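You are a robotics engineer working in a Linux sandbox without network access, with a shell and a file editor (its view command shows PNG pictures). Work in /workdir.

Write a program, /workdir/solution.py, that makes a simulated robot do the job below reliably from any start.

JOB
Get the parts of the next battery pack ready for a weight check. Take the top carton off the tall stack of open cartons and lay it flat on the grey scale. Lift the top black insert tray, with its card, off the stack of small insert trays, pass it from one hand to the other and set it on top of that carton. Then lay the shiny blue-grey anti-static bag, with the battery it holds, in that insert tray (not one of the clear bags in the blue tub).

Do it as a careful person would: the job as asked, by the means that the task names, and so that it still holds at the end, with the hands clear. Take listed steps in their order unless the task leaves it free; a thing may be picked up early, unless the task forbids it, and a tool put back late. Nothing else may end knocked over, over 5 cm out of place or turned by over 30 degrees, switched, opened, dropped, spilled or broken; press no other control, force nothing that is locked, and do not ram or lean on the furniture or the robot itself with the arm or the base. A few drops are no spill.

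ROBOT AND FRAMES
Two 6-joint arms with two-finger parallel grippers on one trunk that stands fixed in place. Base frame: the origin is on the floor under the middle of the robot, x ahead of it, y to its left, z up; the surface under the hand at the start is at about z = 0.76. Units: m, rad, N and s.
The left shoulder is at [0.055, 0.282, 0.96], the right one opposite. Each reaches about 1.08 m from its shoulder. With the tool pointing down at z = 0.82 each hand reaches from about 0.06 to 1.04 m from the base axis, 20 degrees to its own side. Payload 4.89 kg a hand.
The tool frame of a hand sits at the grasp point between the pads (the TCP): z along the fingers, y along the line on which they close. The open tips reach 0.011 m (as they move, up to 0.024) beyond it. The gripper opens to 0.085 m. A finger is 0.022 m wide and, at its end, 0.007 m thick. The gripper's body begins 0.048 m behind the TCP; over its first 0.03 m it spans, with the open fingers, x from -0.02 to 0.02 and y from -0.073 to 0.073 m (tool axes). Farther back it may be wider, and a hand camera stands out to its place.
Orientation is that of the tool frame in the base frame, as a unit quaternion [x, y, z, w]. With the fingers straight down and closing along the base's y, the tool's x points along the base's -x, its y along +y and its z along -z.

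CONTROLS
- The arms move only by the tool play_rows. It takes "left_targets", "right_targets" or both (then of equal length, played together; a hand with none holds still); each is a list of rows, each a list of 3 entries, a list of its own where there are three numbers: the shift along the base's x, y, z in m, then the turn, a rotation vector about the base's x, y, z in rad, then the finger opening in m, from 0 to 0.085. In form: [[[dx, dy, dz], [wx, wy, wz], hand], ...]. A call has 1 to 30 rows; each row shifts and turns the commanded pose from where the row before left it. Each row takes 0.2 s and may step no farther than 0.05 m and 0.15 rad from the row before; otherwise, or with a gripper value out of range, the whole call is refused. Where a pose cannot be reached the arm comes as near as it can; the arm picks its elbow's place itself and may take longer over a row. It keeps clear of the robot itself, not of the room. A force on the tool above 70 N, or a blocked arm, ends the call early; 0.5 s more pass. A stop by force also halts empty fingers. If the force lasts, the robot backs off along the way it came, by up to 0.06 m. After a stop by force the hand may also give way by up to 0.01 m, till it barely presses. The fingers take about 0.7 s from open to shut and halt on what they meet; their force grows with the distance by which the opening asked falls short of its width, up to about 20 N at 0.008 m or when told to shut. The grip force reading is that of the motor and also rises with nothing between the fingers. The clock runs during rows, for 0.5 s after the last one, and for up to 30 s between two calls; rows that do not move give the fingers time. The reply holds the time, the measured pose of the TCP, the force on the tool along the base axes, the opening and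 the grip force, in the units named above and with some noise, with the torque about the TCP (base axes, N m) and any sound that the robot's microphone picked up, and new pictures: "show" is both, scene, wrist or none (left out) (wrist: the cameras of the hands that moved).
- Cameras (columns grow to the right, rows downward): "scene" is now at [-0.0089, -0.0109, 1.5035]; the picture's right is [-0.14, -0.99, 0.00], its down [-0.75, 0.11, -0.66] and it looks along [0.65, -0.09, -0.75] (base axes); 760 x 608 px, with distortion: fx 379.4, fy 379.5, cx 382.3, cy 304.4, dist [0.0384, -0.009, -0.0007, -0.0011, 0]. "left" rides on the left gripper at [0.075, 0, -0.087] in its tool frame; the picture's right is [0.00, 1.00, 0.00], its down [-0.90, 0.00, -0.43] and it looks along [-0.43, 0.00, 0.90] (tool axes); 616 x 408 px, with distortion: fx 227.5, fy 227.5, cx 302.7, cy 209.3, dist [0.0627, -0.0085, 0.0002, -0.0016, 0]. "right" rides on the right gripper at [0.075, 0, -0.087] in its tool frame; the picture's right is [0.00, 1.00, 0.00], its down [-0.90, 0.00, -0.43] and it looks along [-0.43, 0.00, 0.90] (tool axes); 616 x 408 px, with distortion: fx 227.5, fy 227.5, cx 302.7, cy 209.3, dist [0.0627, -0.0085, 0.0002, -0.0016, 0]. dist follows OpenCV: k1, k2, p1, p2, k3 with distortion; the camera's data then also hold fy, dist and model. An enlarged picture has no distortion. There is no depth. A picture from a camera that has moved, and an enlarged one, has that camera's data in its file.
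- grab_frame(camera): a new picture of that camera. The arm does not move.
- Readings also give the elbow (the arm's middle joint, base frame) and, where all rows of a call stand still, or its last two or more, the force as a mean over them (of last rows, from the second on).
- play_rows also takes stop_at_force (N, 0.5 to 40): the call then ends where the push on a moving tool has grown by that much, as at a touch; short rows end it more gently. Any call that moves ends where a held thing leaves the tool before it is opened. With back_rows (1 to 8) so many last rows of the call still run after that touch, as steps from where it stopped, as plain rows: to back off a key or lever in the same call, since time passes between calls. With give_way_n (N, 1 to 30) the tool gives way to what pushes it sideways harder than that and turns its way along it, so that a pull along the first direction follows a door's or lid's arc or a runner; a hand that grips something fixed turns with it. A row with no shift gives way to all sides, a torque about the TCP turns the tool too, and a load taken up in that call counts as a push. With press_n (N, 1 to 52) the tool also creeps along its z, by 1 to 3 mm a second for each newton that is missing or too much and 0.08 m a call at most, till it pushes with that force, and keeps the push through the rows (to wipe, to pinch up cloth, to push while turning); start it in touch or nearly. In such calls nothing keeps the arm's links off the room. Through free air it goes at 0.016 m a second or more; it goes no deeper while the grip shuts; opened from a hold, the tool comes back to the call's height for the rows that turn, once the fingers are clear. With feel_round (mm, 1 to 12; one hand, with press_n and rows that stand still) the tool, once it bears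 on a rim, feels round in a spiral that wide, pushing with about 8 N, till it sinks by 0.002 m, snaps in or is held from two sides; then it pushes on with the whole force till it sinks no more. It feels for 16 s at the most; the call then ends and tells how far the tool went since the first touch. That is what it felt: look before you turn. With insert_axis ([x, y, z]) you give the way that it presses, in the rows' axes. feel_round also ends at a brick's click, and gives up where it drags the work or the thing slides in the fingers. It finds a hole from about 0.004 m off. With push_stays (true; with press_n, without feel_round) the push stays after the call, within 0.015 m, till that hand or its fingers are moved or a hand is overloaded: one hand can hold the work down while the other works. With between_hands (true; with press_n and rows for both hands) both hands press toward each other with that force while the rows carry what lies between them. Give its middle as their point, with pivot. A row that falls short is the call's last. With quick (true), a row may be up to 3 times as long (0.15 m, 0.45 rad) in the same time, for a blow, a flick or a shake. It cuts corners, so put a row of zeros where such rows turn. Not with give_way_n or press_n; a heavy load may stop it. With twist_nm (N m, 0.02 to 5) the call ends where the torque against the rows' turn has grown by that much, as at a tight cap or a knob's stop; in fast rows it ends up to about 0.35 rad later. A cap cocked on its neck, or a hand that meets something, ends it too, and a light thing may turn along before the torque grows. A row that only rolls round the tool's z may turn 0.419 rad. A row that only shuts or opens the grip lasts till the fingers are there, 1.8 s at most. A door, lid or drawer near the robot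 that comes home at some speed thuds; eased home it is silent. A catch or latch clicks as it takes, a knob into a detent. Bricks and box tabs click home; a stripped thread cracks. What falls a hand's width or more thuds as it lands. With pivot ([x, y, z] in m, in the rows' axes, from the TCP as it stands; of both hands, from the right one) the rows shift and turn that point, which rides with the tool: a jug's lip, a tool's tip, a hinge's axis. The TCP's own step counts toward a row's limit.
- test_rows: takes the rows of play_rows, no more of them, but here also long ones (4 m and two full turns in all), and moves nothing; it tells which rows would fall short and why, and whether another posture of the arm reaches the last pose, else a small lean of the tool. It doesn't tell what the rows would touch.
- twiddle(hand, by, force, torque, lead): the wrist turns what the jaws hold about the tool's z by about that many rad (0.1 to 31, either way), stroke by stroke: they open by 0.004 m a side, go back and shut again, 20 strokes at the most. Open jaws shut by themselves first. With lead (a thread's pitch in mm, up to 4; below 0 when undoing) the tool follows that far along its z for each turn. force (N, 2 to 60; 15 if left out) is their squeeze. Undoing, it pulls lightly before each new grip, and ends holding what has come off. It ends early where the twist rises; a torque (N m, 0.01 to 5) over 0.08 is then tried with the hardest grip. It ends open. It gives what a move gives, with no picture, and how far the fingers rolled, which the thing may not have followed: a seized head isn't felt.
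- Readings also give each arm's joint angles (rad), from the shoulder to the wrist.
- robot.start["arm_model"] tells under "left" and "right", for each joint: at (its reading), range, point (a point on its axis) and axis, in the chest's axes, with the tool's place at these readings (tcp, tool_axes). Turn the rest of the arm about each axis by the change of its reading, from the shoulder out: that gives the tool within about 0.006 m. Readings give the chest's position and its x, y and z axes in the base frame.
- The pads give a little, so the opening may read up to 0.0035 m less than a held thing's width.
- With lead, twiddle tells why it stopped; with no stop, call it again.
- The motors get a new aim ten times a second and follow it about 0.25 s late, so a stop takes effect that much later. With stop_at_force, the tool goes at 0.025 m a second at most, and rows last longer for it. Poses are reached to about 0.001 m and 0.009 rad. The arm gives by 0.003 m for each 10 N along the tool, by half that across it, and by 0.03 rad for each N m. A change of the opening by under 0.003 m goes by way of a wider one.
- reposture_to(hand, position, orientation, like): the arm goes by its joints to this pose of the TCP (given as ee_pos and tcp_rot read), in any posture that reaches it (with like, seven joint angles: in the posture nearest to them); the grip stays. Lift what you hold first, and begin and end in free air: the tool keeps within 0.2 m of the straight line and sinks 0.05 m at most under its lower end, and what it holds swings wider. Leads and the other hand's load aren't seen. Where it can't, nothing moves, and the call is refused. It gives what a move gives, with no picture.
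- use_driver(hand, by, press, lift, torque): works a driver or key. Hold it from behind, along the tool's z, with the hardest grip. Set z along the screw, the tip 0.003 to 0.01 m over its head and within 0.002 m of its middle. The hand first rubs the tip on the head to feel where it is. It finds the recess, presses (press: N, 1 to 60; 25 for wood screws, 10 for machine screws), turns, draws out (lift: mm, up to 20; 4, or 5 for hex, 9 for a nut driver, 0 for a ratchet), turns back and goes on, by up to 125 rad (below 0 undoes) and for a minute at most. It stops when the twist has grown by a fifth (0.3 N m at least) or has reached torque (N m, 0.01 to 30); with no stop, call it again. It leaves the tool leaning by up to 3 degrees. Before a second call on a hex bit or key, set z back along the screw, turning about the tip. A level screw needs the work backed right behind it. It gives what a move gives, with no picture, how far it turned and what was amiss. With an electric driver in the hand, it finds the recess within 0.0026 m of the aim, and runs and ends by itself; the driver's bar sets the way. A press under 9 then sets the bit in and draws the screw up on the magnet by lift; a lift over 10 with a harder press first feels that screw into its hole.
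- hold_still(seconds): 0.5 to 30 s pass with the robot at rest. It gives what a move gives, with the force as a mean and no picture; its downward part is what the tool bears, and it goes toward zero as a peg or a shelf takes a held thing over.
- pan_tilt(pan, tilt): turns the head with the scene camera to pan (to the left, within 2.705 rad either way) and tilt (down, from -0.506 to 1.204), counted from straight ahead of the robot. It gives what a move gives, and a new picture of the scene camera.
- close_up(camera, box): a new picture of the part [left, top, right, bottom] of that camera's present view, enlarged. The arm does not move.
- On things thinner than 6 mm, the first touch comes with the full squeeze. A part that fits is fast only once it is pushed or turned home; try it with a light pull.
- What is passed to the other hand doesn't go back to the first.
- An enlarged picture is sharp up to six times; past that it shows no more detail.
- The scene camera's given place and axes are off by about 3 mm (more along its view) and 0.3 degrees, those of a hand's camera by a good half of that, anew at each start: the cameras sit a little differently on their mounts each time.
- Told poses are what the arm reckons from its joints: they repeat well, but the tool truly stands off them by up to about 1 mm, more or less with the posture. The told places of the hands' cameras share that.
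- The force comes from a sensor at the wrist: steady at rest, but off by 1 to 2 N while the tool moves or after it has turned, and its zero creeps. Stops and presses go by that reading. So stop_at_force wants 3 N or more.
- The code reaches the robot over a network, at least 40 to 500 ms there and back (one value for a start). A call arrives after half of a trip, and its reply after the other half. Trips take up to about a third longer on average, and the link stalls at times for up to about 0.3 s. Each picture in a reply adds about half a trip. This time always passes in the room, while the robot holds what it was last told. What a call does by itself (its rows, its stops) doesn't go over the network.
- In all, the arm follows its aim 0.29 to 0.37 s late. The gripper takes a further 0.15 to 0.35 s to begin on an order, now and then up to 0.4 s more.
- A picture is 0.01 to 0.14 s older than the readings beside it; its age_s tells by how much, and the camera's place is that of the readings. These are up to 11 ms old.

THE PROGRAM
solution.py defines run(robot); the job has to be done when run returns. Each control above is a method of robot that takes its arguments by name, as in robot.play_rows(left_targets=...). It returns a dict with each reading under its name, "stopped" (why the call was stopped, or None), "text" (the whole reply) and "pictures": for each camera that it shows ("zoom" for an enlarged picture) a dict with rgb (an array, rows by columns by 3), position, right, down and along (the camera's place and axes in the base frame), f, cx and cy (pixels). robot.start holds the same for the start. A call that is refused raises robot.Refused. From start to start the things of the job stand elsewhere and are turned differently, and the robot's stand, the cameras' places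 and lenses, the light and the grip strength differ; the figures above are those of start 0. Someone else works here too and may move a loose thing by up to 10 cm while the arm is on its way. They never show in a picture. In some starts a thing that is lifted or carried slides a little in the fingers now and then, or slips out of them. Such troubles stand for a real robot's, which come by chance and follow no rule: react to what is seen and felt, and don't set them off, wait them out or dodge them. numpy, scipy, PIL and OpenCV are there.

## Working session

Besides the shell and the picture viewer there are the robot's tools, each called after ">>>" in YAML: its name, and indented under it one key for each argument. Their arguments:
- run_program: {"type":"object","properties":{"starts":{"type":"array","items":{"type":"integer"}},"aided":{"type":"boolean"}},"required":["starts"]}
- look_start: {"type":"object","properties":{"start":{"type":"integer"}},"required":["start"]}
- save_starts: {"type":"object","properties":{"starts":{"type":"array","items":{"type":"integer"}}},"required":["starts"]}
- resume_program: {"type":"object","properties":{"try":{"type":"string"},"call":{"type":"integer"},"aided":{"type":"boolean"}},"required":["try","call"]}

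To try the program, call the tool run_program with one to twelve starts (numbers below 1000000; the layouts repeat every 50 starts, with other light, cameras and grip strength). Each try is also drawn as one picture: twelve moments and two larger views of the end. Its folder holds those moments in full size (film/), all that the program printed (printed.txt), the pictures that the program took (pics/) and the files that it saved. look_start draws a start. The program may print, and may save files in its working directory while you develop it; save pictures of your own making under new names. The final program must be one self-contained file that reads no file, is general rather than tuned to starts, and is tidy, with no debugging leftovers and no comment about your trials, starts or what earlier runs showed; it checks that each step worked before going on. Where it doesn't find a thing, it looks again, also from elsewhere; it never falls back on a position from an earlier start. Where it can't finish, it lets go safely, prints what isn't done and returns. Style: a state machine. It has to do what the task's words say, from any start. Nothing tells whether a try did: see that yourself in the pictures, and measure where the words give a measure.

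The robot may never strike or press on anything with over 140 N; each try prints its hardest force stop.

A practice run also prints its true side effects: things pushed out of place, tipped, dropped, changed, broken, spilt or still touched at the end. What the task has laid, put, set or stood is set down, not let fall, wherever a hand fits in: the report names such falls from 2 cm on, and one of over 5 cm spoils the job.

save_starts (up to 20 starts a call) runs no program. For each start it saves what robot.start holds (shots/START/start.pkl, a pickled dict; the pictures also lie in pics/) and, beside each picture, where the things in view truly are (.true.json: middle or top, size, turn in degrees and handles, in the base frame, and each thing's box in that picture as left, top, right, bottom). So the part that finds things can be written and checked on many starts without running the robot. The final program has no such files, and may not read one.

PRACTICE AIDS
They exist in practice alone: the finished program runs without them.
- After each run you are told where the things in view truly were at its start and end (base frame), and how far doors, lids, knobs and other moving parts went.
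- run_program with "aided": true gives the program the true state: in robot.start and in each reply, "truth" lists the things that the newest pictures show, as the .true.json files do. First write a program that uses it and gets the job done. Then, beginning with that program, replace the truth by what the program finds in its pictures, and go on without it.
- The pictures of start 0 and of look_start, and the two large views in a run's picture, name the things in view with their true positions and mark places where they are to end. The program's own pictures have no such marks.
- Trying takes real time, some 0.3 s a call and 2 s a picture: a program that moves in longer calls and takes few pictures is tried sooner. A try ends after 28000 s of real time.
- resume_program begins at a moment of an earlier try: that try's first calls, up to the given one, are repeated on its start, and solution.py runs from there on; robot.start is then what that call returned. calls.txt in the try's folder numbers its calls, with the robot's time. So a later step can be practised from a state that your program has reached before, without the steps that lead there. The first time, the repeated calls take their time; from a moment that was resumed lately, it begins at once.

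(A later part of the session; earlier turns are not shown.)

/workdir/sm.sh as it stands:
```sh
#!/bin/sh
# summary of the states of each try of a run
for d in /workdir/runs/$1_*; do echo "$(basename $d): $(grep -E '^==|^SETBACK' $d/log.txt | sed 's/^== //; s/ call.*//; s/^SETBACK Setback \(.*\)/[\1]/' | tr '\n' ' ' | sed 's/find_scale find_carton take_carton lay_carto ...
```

>>> run_program:
  starts: [0,1,2,3,5,7,6,9,20,14]

```text
start 0: the program ran to its end; ended at 239 s after 135 calls; force stops 0; side effects: none; picture: runs/047_start0/film.png
truly, at the start (base frame, m): battery carton middle [0.76, 0.302, 0.954], turned -90.0 degrees; check scale middle [0.391, -0.257, 0.769], turned 29.0 degrees; insert tray middle [0.877, -0.107, 0.807], turned -94.0 degrees; front filled anti-static bag middle [0.716, 0.031, 0.764]; insert top [0.877, -0.105, 0.803], turned -94.0 degrees; check scale tare button middle [0.467, -0.286, 0.779], slid to -0.0 (shut 0.0, open 0.002); phone battery middle [0.762, -0.389, 0.821], turned 142.0 degrees; phone battery middle [0.79, -0.37, 0.825], turned -134.0 degrees; short battery middle [0.799, -0.354, 0.821], turned -126.0 degrees; adhesive strip middle [0.741, -0.142, 0.762], its own corners [[0.714, -0.126, 0.762], [0.712, -0.156, 0.762], [0.768, -0.158, 0.762], [0.769, -0.128, 0.762]], 100% lying open; phone battery middle [0.763, -0.39, 0.816], turned 145.0 degrees; short battery middle [0.801, -0.355, 0.816], turned -126.0 degrees; phone battery middle [0.763, -0.391, 0.812], turned 146.0 degrees; battery carton middle [0.79, 0.325, 0.934], turned -88.0 degrees; short battery middle [0.795, -0.353, 0.807], turned -120.0 degrees; insert tray middle [0.753, -0.115, 0.767], turned -98.0 degrees
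truly, at the end (base frame, m): battery carton middle [0.368, -0.254, 0.788], turned -159.0 degrees; check scale middle [0.391, -0.257, 0.769], turned 29.0 degrees; insert tray middle [0.368, -0.261, 0.805], turned -68.0 degrees; front filled anti-static bag middle [0.365, -0.254, 0.807]; insert top [0.367, -0.259, 0.801], turned -68.0 degrees
truly, parts that move: check scale tare button slides from 0 (shut) to 2 (open) mm: -0 at the start, -0 to -0 on the way, -0 at the end; dust flap turns from 0 (shut) to 150 (open) degrees: 89.3 at the start, 89.3 to 89.3 on the way, 89.3 at the end; carton lid turns from 0 (shut) to 175 (open) degrees: 81.9 at the start, 81.9 to 82.2 on the way, 82.2 at the end; dust flap turns from 0 (shut) to 150 (open) degrees: 77.2 at the start, 77.2 to 77.2 on the way, 77.2 at the end; tuck tongue turns from -20 (shut) to 90 (open) degrees: 75.4 at the start, 75.4 to 75.4 on the way, 75.4 at the end; dust flap turns from 0 (shut) to 150 (open) degrees: 77 at the start, 77 to 77 on the way, 77 at the end; dust flap turns from 0 (shut) to 150 (open) degrees: 89.3 at the start, 77.3 to 89.3 on the way, 89.3 at the end; dust flap turns from 0 (shut) to 150 (open) degrees: 89.3 at the start, 89.3 to 89.3 on the way, 89.3 at the end
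[['shift', 'lay_carton', 'scale', (0.05, 0.08)]]
Setback in lay_carton: the hand's camera doesn't show the scale where the head saw it
The job is done.

start 1: the program ran to its end; ended at 229 s after 119 calls; force stops 0; side effects: none; picture: runs/047_start1/film.png
truly, at the start (base frame, m): battery carton middle [0.76, 0.302, 0.954], turned -90.0 degrees; check scale middle [0.387, -0.06, 0.769], turned 171.0 degrees; insert tray middle [0.877, -0.107, 0.807], turned -94.0 degrees; front filled anti-static bag middle [0.716, 0.031, 0.764]; insert top [0.877, -0.105, 0.803], turned -94.0 degrees; battery carton middle [0.79, 0.325, 0.934], turned -88.0 degrees; battery carton middle [0.785, 0.309, 0.913], turned -90.0 degrees; battery carton middle [0.788, 0.321, 0.893], turned -97.0 degrees; battery carton middle [0.792, 0.325, 0.872], turned -101.0 degrees; battery carton middle [0.787, 0.33, 0.852], turned -105.0 degrees; tuck tongue middle [0.884, 0.302, 0.95], turned to 75.4 degrees (shut -20.0, open 90.0); battery carton middle [0.814, 0.337, 0.831], turned -106.0 degrees; battery carton middle [0.811, 0.339, 0.811], turned -105.0 degrees; tuck tongue middle [0.914, 0.329, 0.928], turned to 78.8 degrees (shut -20.0, open 90.0); battery carton middle [0.8, 0.334, 0.791], turned -104.0 degrees; battery carton middle [0.809, 0.33, 0.77], turned -100.0 degrees
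truly, at the end (base frame, m): battery carton middle [0.391, -0.071, 0.788], turned -87.0 degrees; check scale middle [0.387, -0.06, 0.769], turned 171.0 degrees; insert tray middle [0.389, -0.07, 0.805], turned -176.0 degrees; front filled anti-static bag middle [0.388, -0.067, 0.807]; insert top [0.391, -0.07, 0.801], turned -176.0 degrees
truly, parts that move: tuck tongue turns from -20 (shut) to 90 (open) degrees: 75.4 at the start, 75.4 to 75.4 on the way, 75.4 at the end; tuck tongue turns from -20 (shut) to 90 (open) degrees: 78.8 at the start, 78.8 to 78.8 on the way, 78.8 at the end; check scale tare button slides from 0 (shut) to 2 (open) mm: -0 at the start, -0 to -0 on the way, -0 at the end; dust flap turns from 0 (shut) to 150 (open) degrees: 89.3 at the start, 89.3 to 89.3 on the way, 89.3 at the end; carton lid turns from 0 (shut) to 175 (open) degrees: 81.9 at the start, 81.9 to 82.2 on the way, 82.2 at the end; dust flap turns from 0 (shut) to 150 (open) degrees: 77.2 at the start, 77.2 to 77.2 on the way, 77.2 at the end; tuck tongue turns from -20 (shut) to 90 (open) degrees: 75.4 at the start, 75.4 to 75.4 on the way, 75.4 at the end; dust flap turns from 0 (shut) to 150 (open) degrees: 77 at the start, 77 to 77 on the way, 77 at the end
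[['shift', 'set_tray', 'scale carton', (-0.05, 0.06)]]
The job is done.

start 2: the program ran to its end; ended at 224 s after 122 calls; force stops 0; side effects: none; picture: runs/047_start2/film.png
truly, at the start (base frame, m): battery carton middle [0.76, 0.202, 0.954], turned -90.0 degrees; check scale middle [0.444, -0.386, 0.769], turned 46.0 degrees; insert tray middle [0.877, -0.207, 0.807], turned -94.0 degrees; front filled anti-static bag middle [0.716, -0.069, 0.764]; insert top [0.877, -0.205, 0.803], turned -94.0 degrees; battery carton middle [0.79, 0.225, 0.934], turned -88.0 degrees; battery carton middle [0.785, 0.209, 0.913], turned -90.0 degrees; battery carton middle [0.788, 0.22, 0.893], turned -97.0 degrees; battery carton middle [0.792, 0.224, 0.872], turned -101.0 degrees; check scale tare button middle [0.525, -0.393, 0.779], slid to -0.0 (shut 0.0, open 0.002); battery carton middle [0.787, 0.23, 0.852], turned -105.0 degrees; tuck tongue middle [0.884, 0.202, 0.95], turned to 75.4 degrees (shut -20.0, open 90.0); adhesive strip middle [0.741, -0.242, 0.762], its own corners [[0.713, -0.226, 0.762], [0.712, -0.256, 0.762], [0.768, -0.258, 0.762], [0.769, -0.228, 0.762]], 100% lying open; insert tray middle [0.753, -0.215, 0.767], turned -98.0 degrees; warranty card middle [0.756, -0.208, 0.763], its own corners [[0.783, -0.168, 0.763], [0.72, -0.176, 0.763], [0.73, -0.248, 0.763], [0.793, -0.239, 0.763]], 100% lying open; battery carton middle [0.814, 0.237, 0.831], turned -106.0 degrees
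truly, at the end (base frame, m): battery carton middle [0.446, -0.383, 0.788], turned -170.0 degrees; check scale middle [0.444, -0.386, 0.769], turned 46.0 degrees; insert tray middle [0.445, -0.385, 0.805], turned -80.0 degrees; front filled anti-static bag middle [0.434, -0.368, 0.81]; insert top [0.445, -0.383, 0.801], turned -80.0 degrees
truly, parts that move: check scale tare button slides from 0 (shut) to 2 (open) mm: -0 at the start, -0 to -0 on the way, -0 at the end; tuck tongue turns from -20 (shut) to 90 (open) degrees: 75.4 at the start, 75.4 to 75.4 on the way, 75.4 at the end; dust flap turns from 0 (shut) to 150 (open) degrees: 89.3 at the start, 89.3 to 89.3 on the way, 89.3 at the end; carton lid turns from 0 (shut) to 175 (open) degrees: 81.9 at the start, 81.9 to 81.9 on the way, 81.9 at the end; dust flap turns from 0 (shut) to 150 (open) degrees: 77 at the start, 77 to 77 on the way, 77 at the end; carton lid turns from 0 (shut) to 175 (open) degrees: 80.4 at the start, 80.4 to 80.4 on the way, 80.4 at the end; carton lid turns from 0 (shut) to 175 (open) degrees: 81.9 at the start, 81.9 to 82.1 on the way, 82.1 at the end; dust flap turns from 0 (shut) to 150 (open) degrees: 89.3 at the start, 89.3 to 89.3 on the way, 89.3 at the end
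[['shift', 'lay_bag', 'scale carton tray', (0.06, 0.06)]]
The job is done.

start 3: the program ran to its end; ended at 366 s after 169 calls; force stops 0; side effects: none; picture: runs/047_start3/film.png
truly, at the start (base frame, m): battery carton middle [0.76, 0.252, 0.954], turned -90.0 degrees; check scale middle [0.42, -0.171, 0.769], turned 165.0 degrees; insert tray middle [0.877, -0.157, 0.807], turned -94.0 degrees; front filled anti-static bag middle [0.716, -0.019, 0.764]; insert top [0.877, -0.155, 0.803], turned -94.0 degrees; battery carton middle [0.79, 0.275, 0.934], turned -88.0 degrees; battery carton middle [0.785, 0.259, 0.913], turned -90.0 degrees; battery carton middle [0.788, 0.271, 0.893], turned -97.0 degrees; battery carton middle [0.792, 0.275, 0.872], turned -101.0 degrees; battery carton middle [0.787, 0.28, 0.852], turned -105.0 degrees; tuck tongue middle [0.884, 0.252, 0.95], turned to 75.4 degrees (shut -20.0, open 90.0); battery carton middle [0.814, 0.287, 0.831], turned -106.0 degrees; battery carton middle [0.811, 0.289, 0.811], turned -105.0 degrees; tuck tongue middle [0.914, 0.279, 0.928], turned to 78.8 degrees (shut -20.0, open 90.0); dust flap middle [0.89, 0.205, 0.894], turned to 90.6 degrees (shut 0.0, open 150.0); battery carton middle [0.8, 0.284, 0.791], turned -104.0 degrees
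truly, at the end (base frame, m): battery carton middle [0.423, -0.186, 0.788], turned -94.0 degrees; check scale middle [0.42, -0.171, 0.769], turned 165.0 degrees; insert tray middle [0.42, -0.186, 0.805], turned 175.0 degrees; front filled anti-static bag middle [0.419, -0.182, 0.807]; insert top [0.422, -0.186, 0.801], turned 175.0 degrees
truly, parts that move: tuck tongue turns from -20 (shut) to 90 (open) degrees: 75.4 at the start, 75.4 to 75.4 on the way, 75.4 at the end; tuck tongue turns from -20 (shut) to 90 (open) degrees: 78.8 at the start, 78.8 to 78.8 on the way, 78.8 at the end; dust flap turns from 0 (shut) to 150 (open) degrees: 90.6 at the start, 89.3 to 90.6 on the way, 89.3 at the end; check scale tare button slides from 0 (shut) to 2 (open) mm: -0 at the start, -0 to -0 on the way, -0 at the end; dust flap turns from 0 (shut) to 150 (open) degrees: 89.3 at the start, 89.3 to 89.3 on the way, 89.3 at the end; carton lid turns from 0 (shut) to 175 (open) degrees: 81.9 at the start, 81.9 to 81.9 on the way, 81.9 at the end; tuck tongue turns from -20 (shut) to 90 (open) degrees: 75.4 at the start, 75.4 to 75.4 on the way, 75.4 at the end; dust flap turns from 0 (shut) to 150 (open) degrees: 77 at the start, 77 to 77 on the way, 77 at the end
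[['shift', 'take_bag', 'mouth', (-0.05, 0.06)]]
Setback in pass_tray: stopped in row 13 (right hand): the held thing left the tool; the commanded pose is now the measured one
Setback in pass_tray: stopped in row 5 (right hand): the held thing left the tool; the commanded pose is now the measured one
Setback in take_bag: the bag isn't where it was
The job is done.

start 5: the program ran to its end; ended at 282 s after 133 calls; force stops 0; side effects: none; picture: runs/047_start5/film.png
truly, at the start (base frame, m): battery carton middle [0.76, 0.252, 0.954], turned -90.0 degrees; check scale middle [0.522, -0.358, 0.769], turned -82.0 degrees; insert tray middle [0.877, -0.157, 0.807], turned -94.0 degrees; front filled anti-static bag middle [0.716, -0.019, 0.764]; insert top [0.877, -0.155, 0.803], turned -94.0 degrees; battery carton middle [0.79, 0.275, 0.934], turned -88.0 degrees; battery carton middle [0.785, 0.259, 0.913], turned -90.0 degrees; battery carton middle [0.788, 0.27, 0.893], turned -97.0 degrees; battery carton middle [0.792, 0.274, 0.872], turned -101.0 degrees; battery carton middle [0.787, 0.28, 0.852], turned -105.0 degrees; tuck tongue middle [0.884, 0.252, 0.95], turned to 75.4 degrees (shut -20.0, open 90.0); check scale tare button middle [0.467, -0.418, 0.779], slid to -0.0 (shut 0.0, open 0.002); battery carton middle [0.814, 0.287, 0.831], turned -106.0 degrees
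truly, at the end (base frame, m): battery carton middle [0.523, -0.36, 0.788], turned -118.0 degrees; check scale middle [0.522, -0.358, 0.769], turned -82.0 degrees; insert tray middle [0.525, -0.359, 0.805], turned -29.0 degrees; front filled anti-static bag middle [0.519, -0.359, 0.808]; insert top [0.523, -0.358, 0.801], turned -29.0 degrees
truly, parts that move: tuck tongue turns from -20 (shut) to 90 (open) degrees: 75.4 at the start, 75.4 to 75.4 on the way, 75.4 at the end; check scale tare button slides from 0 (shut) to 2 (open) mm: -0 at the start, -0 to -0 on the way, -0 at the end; dust flap turns from 0 (shut) to 150 (open) degrees: 89.3 at the start, 89.3 to 89.3 on the way, 89.3 at the end; carton lid turns from 0 (shut) to 175 (open) degrees: 81.9 at the start, 81.9 to 81.9 on the way, 81.9 at the end; dust flap turns from 0 (shut) to 150 (open) degrees: 77 at the start, 77 to 77 on the way, 77 at the end; carton lid turns from 0 (shut) to 175 (open) degrees: 80.4 at the start, 80.4 to 80.4 on the way, 80.4 at the end; carton lid turns from 0 (shut) to 175 (open) degrees: 81.9 at the start, 81.9 to 82.1 on the way, 82.1 at the end; dust flap turns from 0 (shut) to 150 (open) degrees: 89.3 at the start, 77.3 to 89.3 on the way, 77.3 at the end
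[['shift', 'take_tray', 'tray', (-0.03, 0.05)]]
Setback in take_tray: the right hand got no proper hold of the tray
The job is done.

start 7: the program ran to its end; ended at 430 s after 289 calls; force stops 0; side effects: bagged battery was pushed out of place; picture: runs/047_start7/film.png
truly, at the start (base frame, m): battery carton middle [0.76, 0.252, 0.954], turned -90.0 degrees; check scale middle [0.463, -0.352, 0.769], turned -166.0 degrees; insert tray middle [0.877, -0.157, 0.807], turned -94.0 degrees; front filled anti-static bag middle [0.716, -0.019, 0.764]; insert top [0.877, -0.155, 0.803], turned -94.0 degrees; battery carton middle [0.79, 0.275, 0.934], turned -88.0 degrees; battery carton middle [0.785, 0.259, 0.913], turned -90.0 degrees; phone battery middle [0.79, -0.42, 0.825], turned -134.0 degrees; phone battery middle [0.762, -0.439, 0.821], turned 142.0 degrees; short battery middle [0.799, -0.404, 0.821], turned -126.0 degrees; battery carton middle [0.788, 0.27, 0.893], turned -97.0 degrees; black blister tray middle [0.926, -0.488, 0.998], turned -118.0 degrees; short battery middle [0.801, -0.405, 0.816], turned -126.0 degrees; black blister tray middle [0.926, -0.485, 0.989], turned -118.0 degrees; phone battery middle [0.763, -0.441, 0.812], turned 146.0 degrees; black blister tray middle [0.925, -0.486, 0.98], turned -119.0 degrees
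truly, at the end (base frame, m): battery carton middle [0.466, -0.37, 0.788], turned -79.0 degrees; check scale middle [0.463, -0.352, 0.769], turned -166.0 degrees; insert tray middle [0.463, -0.371, 0.805], turned -169.0 degrees; front filled anti-static bag middle [0.462, -0.373, 0.812]; insert top [0.465, -0.371, 0.801], turned -169.0 degrees
truly, parts that move: dust flap turns from 0 (shut) to 150 (open) degrees: 89.3 at the start, 89.3 to 89.3 on the way, 89.3 at the end; carton lid turns from 0 (shut) to 175 (open) degrees: 81.9 at the start, 81.9 to 81.9 on the way, 81.9 at the end; tuck tongue turns from -20 (shut) to 90 (open) degrees: 75.4 at the start, 75.4 to 75.5 on the way, 75.5 at the end; dust flap turns from 0 (shut) to 150 (open) degrees: 77 at the start, 77 to 77 on the way, 77 at the end; carton lid turns from 0 (shut) to 175 (open) degrees: 80.4 at the start, 80.4 to 80.4 on the way, 80.4 at the end; carton lid turns from 0 (shut) to 175 (open) degrees: 81.9 at the start, 81.9 to 82.2 on the way, 82.2 at the end; dust flap turns from 0 (shut) to 150 (open) degrees: 89.3 at the start, 89.3 to 89.3 on the way, 89.3 at the end; check scale tare button slides from 0 (shut) to 2 (open) mm: -0 at the start, -0 to -0 on the way, -0 at the end
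[['drop', 'lay_bag', 3, 0.5]]
Setback in pass_tray: the left hand got no proper hold of the tray
Setback in pass_tray: the left hand got no proper hold of the tray
Setback in pass_tray: the left hand got no proper hold of the tray
Setback in pass_tray: the left hand got no proper hold of the tray
Setback in lay_bag: the bag has slipped out of the fingers
The job is done.

start 6: the program ran to its end; ended at 244 s after 154 calls; force stops 0; side effects: none; picture: runs/047_start6/film.png
truly, at the start (base frame, m): battery carton middle [0.76, 0.202, 0.954], turned -90.0 degrees; check scale middle [0.46, -0.309, 0.769], turned -151.0 degrees; insert tray middle [0.877, -0.207, 0.807], turned -94.0 degrees; front filled anti-static bag middle [0.716, -0.069, 0.764]; insert top [0.877, -0.205, 0.803], turned -94.0 degrees; battery carton middle [0.79, 0.225, 0.934], turned -88.0 degrees; battery carton middle [0.785, 0.209, 0.913], turned -90.0 degrees; battery carton middle [0.788, 0.22, 0.893], turned -97.0 degrees; battery carton middle [0.792, 0.224, 0.872], turned -101.0 degrees; battery carton middle [0.787, 0.23, 0.852], turned -105.0 degrees; tuck tongue middle [0.884, 0.202, 0.95], turned to 75.4 degrees (shut -20.0, open 90.0); battery carton middle [0.814, 0.237, 0.831], turned -106.0 degrees; dust flap middle [0.89, 0.155, 0.894], turned to 90.6 degrees (shut 0.0, open 150.0); battery carton middle [0.811, 0.239, 0.811], turned -105.0 degrees; dust flap middle [0.889, 0.153, 0.873], turned to 79.5 degrees (shut 0.0, open 150.0); battery carton middle [0.8, 0.234, 0.791], turned -104.0 degrees
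truly, at the end (base frame, m): battery carton middle [0.481, -0.297, 0.788], turned -146.0 degrees; check scale middle [0.46, -0.309, 0.769], turned -151.0 degrees; insert tray middle [0.48, -0.298, 0.805], turned -57.0 degrees; front filled anti-static bag middle [0.479, -0.292, 0.807]; insert top [0.479, -0.296, 0.801], turned -57.0 degrees
truly, parts that move: tuck tongue turns from -20 (shut) to 90 (open) degrees: 75.4 at the start, 75.4 to 75.4 on the way, 75.4 at the end; dust flap turns from 0 (shut) to 150 (open) degrees: 90.6 at the start, 90.6 to 90.6 on the way, 90.6 at the end; dust flap turns from 0 (shut) to 150 (open) degrees: 79.5 at the start, 79.5 to 79.5 on the way, 79.5 at the end; check scale tare button slides from 0 (shut) to 2 (open) mm: -0 at the start, -0 to -0 on the way, -0 at the end; dust flap turns from 0 (shut) to 150 (open) degrees: 89.3 at the start, 89.3 to 89.3 on the way, 89.3 at the end; carton lid turns from 0 (shut) to 175 (open) degrees: 81.9 at the start, 81.9 to 81.9 on the way, 81.9 at the end; dust flap turns from 0 (shut) to 150 (open) degrees: 77 at the start, 77 to 77 on the way, 77 at the end; carton lid turns from 0 (shut) to 175 (open) degrees: 80.4 at the start, 80.4 to 80.4 on the way, 80.4 at the end
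[]
The job is done.

start 9: the program ran to its end; ended at 244 s after 121 calls; force stops 0; side effects: none; picture: runs/047_start9/film.png
truly, at the start (base frame, m): battery carton middle [0.76, 0.202, 0.954], turned -90.0 degrees; check scale middle [0.445, -0.109, 0.769], turned 153.0 degrees; insert tray middle [0.877, -0.207, 0.807], turned -94.0 degrees; front filled anti-static bag middle [0.716, -0.069, 0.764]; insert top [0.877, -0.205, 0.803], turned -94.0 degrees; battery carton middle [0.79, 0.225, 0.934], turned -88.0 degrees; battery carton middle [0.785, 0.209, 0.913], turned -90.0 degrees; battery carton middle [0.788, 0.22, 0.893], turned -97.0 degrees; battery carton middle [0.792, 0.224, 0.872], turned -101.0 degrees; battery carton middle [0.787, 0.23, 0.852], turned -105.0 degrees; tuck tongue middle [0.884, 0.202, 0.95], turned to 75.4 degrees (shut -20.0, open 90.0)
truly, at the end (base frame, m): battery carton middle [0.448, -0.112, 0.788], turned -98.0 degrees; check scale middle [0.445, -0.109, 0.769], turned 153.0 degrees; insert tray middle [0.453, -0.11, 0.805], turned -8.0 degrees; front filled anti-static bag middle [0.446, -0.111, 0.807]; insert top [0.451, -0.11, 0.801], turned -8.0 degrees
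truly, parts that move: tuck tongue turns from -20 (shut) to 90 (open) degrees: 75.4 at the start, 75.4 to 75.4 on the way, 75.4 at the end; dust flap turns from 0 (shut) to 150 (open) degrees: 89.3 at the start, 89.3 to 89.3 on the way, 89.3 at the end; carton lid turns from 0 (shut) to 175 (open) degrees: 81.9 at the start, 81.9 to 81.9 on the way, 81.9 at the end; dust flap turns from 0 (shut) to 150 (open) degrees: 77 at the start, 77 to 77 on the way, 77 at the end; carton lid turns from 0 (shut) to 175 (open) degrees: 80.4 at the start, 80.4 to 80.4 on the way, 80.4 at the end; carton lid turns from 0 (shut) to 175 (open) degrees: 81.9 at the start, 81.9 to 82.8 on the way, 82.8 at the end; dust flap turns from 0 (shut) to 150 (open) degrees: 89.3 at the start, 77.3 to 89.3 on the way, 77.3 at the end; check scale tare button slides from 0 (shut) to 2 (open) mm: -0 at the start, -0 to -0 on the way, -0 at the end
[]
The job is done.

start 20: the program ran to its end; ended at 257 s after 121 calls; force stops 0; side effects: none; picture: runs/047_start20/film.png
truly, at the start (base frame, m): battery carton middle [0.81, 0.302, 0.954], turned -90.0 degrees; check scale middle [0.636, -0.35, 0.769], turned 90.0 degrees; insert tray middle [0.927, -0.107, 0.807], turned -94.0 degrees; front filled anti-static bag middle [0.766, 0.031, 0.764]; insert top [0.927, -0.105, 0.803], turned -94.0 degrees; battery carton middle [0.84, 0.325, 0.934], turned -88.0 degrees; battery carton middle [0.835, 0.309, 0.913], turned -90.0 degrees; battery carton middle [0.838, 0.321, 0.893], turned -97.0 degrees
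truly, at the end (base frame, m): battery carton middle [0.637, -0.353, 0.788], turned -138.0 degrees; check scale middle [0.636, -0.35, 0.769], turned 90.0 degrees; insert tray middle [0.64, -0.357, 0.805], turned -48.0 degrees; front filled anti-static bag middle [0.633, -0.357, 0.809]; insert top [0.638, -0.355, 0.801], turned -48.0 degrees
truly, parts that move: dust flap turns from 0 (shut) to 150 (open) degrees: 89.3 at the start, 89.3 to 89.3 on the way, 89.3 at the end; carton lid turns from 0 (shut) to 175 (open) degrees: 81.9 at the start, 81.9 to 82.7 on the way, 82.7 at the end; dust flap turns from 0 (shut) to 150 (open) degrees: 77.2 at the start, 77.2 to 77.2 on the way, 77.2 at the end; tuck tongue turns from -20 (shut) to 90 (open) degrees: 75.4 at the start, 75.4 to 75.4 on the way, 75.4 at the end; dust flap turns from 0 (shut) to 150 (open) degrees: 77 at the start, 77 to 77 on the way, 77 at the end; dust flap turns from 0 (shut) to 150 (open) degrees: 89.3 at the start, 79 to 89.3 on the way, 89.3 at the end; dust flap turns from 0 (shut) to 150 (open) degrees: 89.3 at the start, 89.3 to 89.3 on the way, 89.3 at the end; dust flap turns from 0 (shut) to 150 (open) degrees: 77.2 at the start, 77.2 to 77.2 on the way, 77.2 at the end
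[]
The job is done.

start 14: the program ran to its end; ended at 221 s after 145 calls; force stops 0; side effects: none; picture: runs/047_start14/film.png
truly, at the start (base frame, m): battery carton middle [0.81, 0.252, 0.954], turned -90.0 degrees; check scale middle [0.571, -0.236, 0.769], turned 49.0 degrees; insert tray middle [0.927, -0.157, 0.807], turned -94.0 degrees; front filled anti-static bag middle [0.766, -0.019, 0.764]; insert top [0.927, -0.155, 0.803], turned -94.0 degrees; battery carton middle [0.84, 0.275, 0.934], turned -88.0 degrees; battery carton middle [0.835, 0.259, 0.913], turned -90.0 degrees; battery carton middle [0.838, 0.27, 0.893], turned -97.0 degrees; battery carton middle [0.842, 0.274, 0.872], turned -101.0 degrees; battery carton middle [0.837, 0.28, 0.852], turned -105.0 degrees; tuck tongue middle [0.934, 0.252, 0.95], turned to 75.4 degrees (shut -20.0, open 90.0); check scale tare button middle [0.652, -0.238, 0.779], slid to -0.0 (shut 0.0, open 0.002); battery carton middle [0.864, 0.287, 0.831], turned -106.0 degrees; battery carton middle [0.861, 0.289, 0.811], turned -105.0 degrees; battery carton middle [0.85, 0.284, 0.791], turned -104.0 degrees; tuck tongue middle [0.964, 0.279, 0.928], turned to 78.8 degrees (shut -20.0, open 90.0)
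truly, at the end (base frame, m): battery carton middle [0.55, -0.242, 0.788], turned -138.0 degrees; check scale middle [0.571, -0.236, 0.769], turned 49.0 degrees; insert tray middle [0.552, -0.246, 0.805], turned -48.0 degrees; front filled anti-static bag middle [0.548, -0.242, 0.808]; insert top [0.55, -0.244, 0.801], turned -48.0 degrees
truly, parts that move: tuck tongue turns from -20 (shut) to 90 (open) degrees: 75.4 at the start, 75.4 to 75.4 on the way, 75.4 at the end; check scale tare button slides from 0 (shut) to 2 (open) mm: -0 at the start, -0 to -0 on the way, -0 at the end; tuck tongue turns from -20 (shut) to 90 (open) degrees: 78.8 at the start, 78.8 to 78.8 on the way, 78.8 at the end; dust flap turns from 0 (shut) to 150 (open) degrees: 89.3 at the start, 89.3 to 89.3 on the way, 89.3 at the end; carton lid turns from 0 (shut) to 175 (open) degrees: 81.9 at the start, 81.9 to 81.9 on the way, 81.9 at the end; tuck tongue turns from -20 (shut) to 90 (open) degrees: 75.4 at the start, 75.4 to 75.4 on the way, 75.4 at the end; dust flap turns from 0 (shut) to 150 (open) degrees: 77 at the start, 77 to 77 on the way, 77 at the end; carton lid turns from 0 (shut) to 175 (open) degrees: 80.4 at the start, 80.4 to 80.4 on the way, 80.4 at the end
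[]
The job is done.
```

```bash
cd /workdir && ls && ./sm.sh 047 | head -150
```

```text
__pycache__
bagtab.py
cal.py
data.py
dev.py
e1.py
e2.py
e3.py
e4.py
e5.py
e6.py
e7.py
ed.py
lib.py
mk.sh
mm.py
mont.py
pics
pk.py
rs.py
runs
shots
sm.sh
solution.py
src
src_v1
src_v2
start0
t1.py
t2.py
t3.py
t4.py
t5.py
t6.py
t7.py
tab.py
u1.py
u10.py
u11.py
u12.py
u13.py
u2.py
u3.py
u4.py
u5.py
u6.py
u7.py
u8.py
u9.py
v
w.py
xt.py
xv.py
047_start0: find_scale find_carton take_carton SHIFT lay_carton [the hand's camera doesn't show the scale where the head saw it] recover find_scale lay_carton check_carton TRAY BAG finish 
047_start1: CARTON find_tray take_tray pass_tray SHIFT set_tray check_tray BAG finish 
047_start14: CARTON TRAY BAG finish 
047_start2: CARTON TRAY find_bag take_bag SHIFT lay_bag lay_bag check_bag finish 
047_start20: CARTON TRAY BAG finish 
047_start3: CARTON find_tray take_tray pass_tray [stopped in row 13 (right hand): the held thing left the tool; the commanded pose is now the measured one] recover find_tray take_tray pass_tray [stopped in row 5 (right hand): the held thing left the tool; the commanded pose is now the measured one] recover TRAY find_bag SHIFT take_bag [the bag isn't where it was] recover BAG finish 
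047_start5: CARTON find_tray SHIFT take_tray [the right hand got no proper hold of the tray] recover TRAY BAG finish 
047_start6: CARTON TRAY BAG finish 
047_start7: CARTON find_tray take_tray pass_tray [the left hand got no proper hold of the tray] recover pass_tray [the left hand got no proper hold of the tray] recover pass_tray [the left hand got no proper hold of the tray] recover pass_tray [the left hand got no proper hold of the tray] recover pass_tray set_tray check_tray find_bag take_bag lay_bag DROP (0.4333 -0.3768 0.8652 y-169.1 t0.3) [the bag has slipped out of the fingers] recover BAG finish 
047_start9: CARTON TRAY BAG finish 
```

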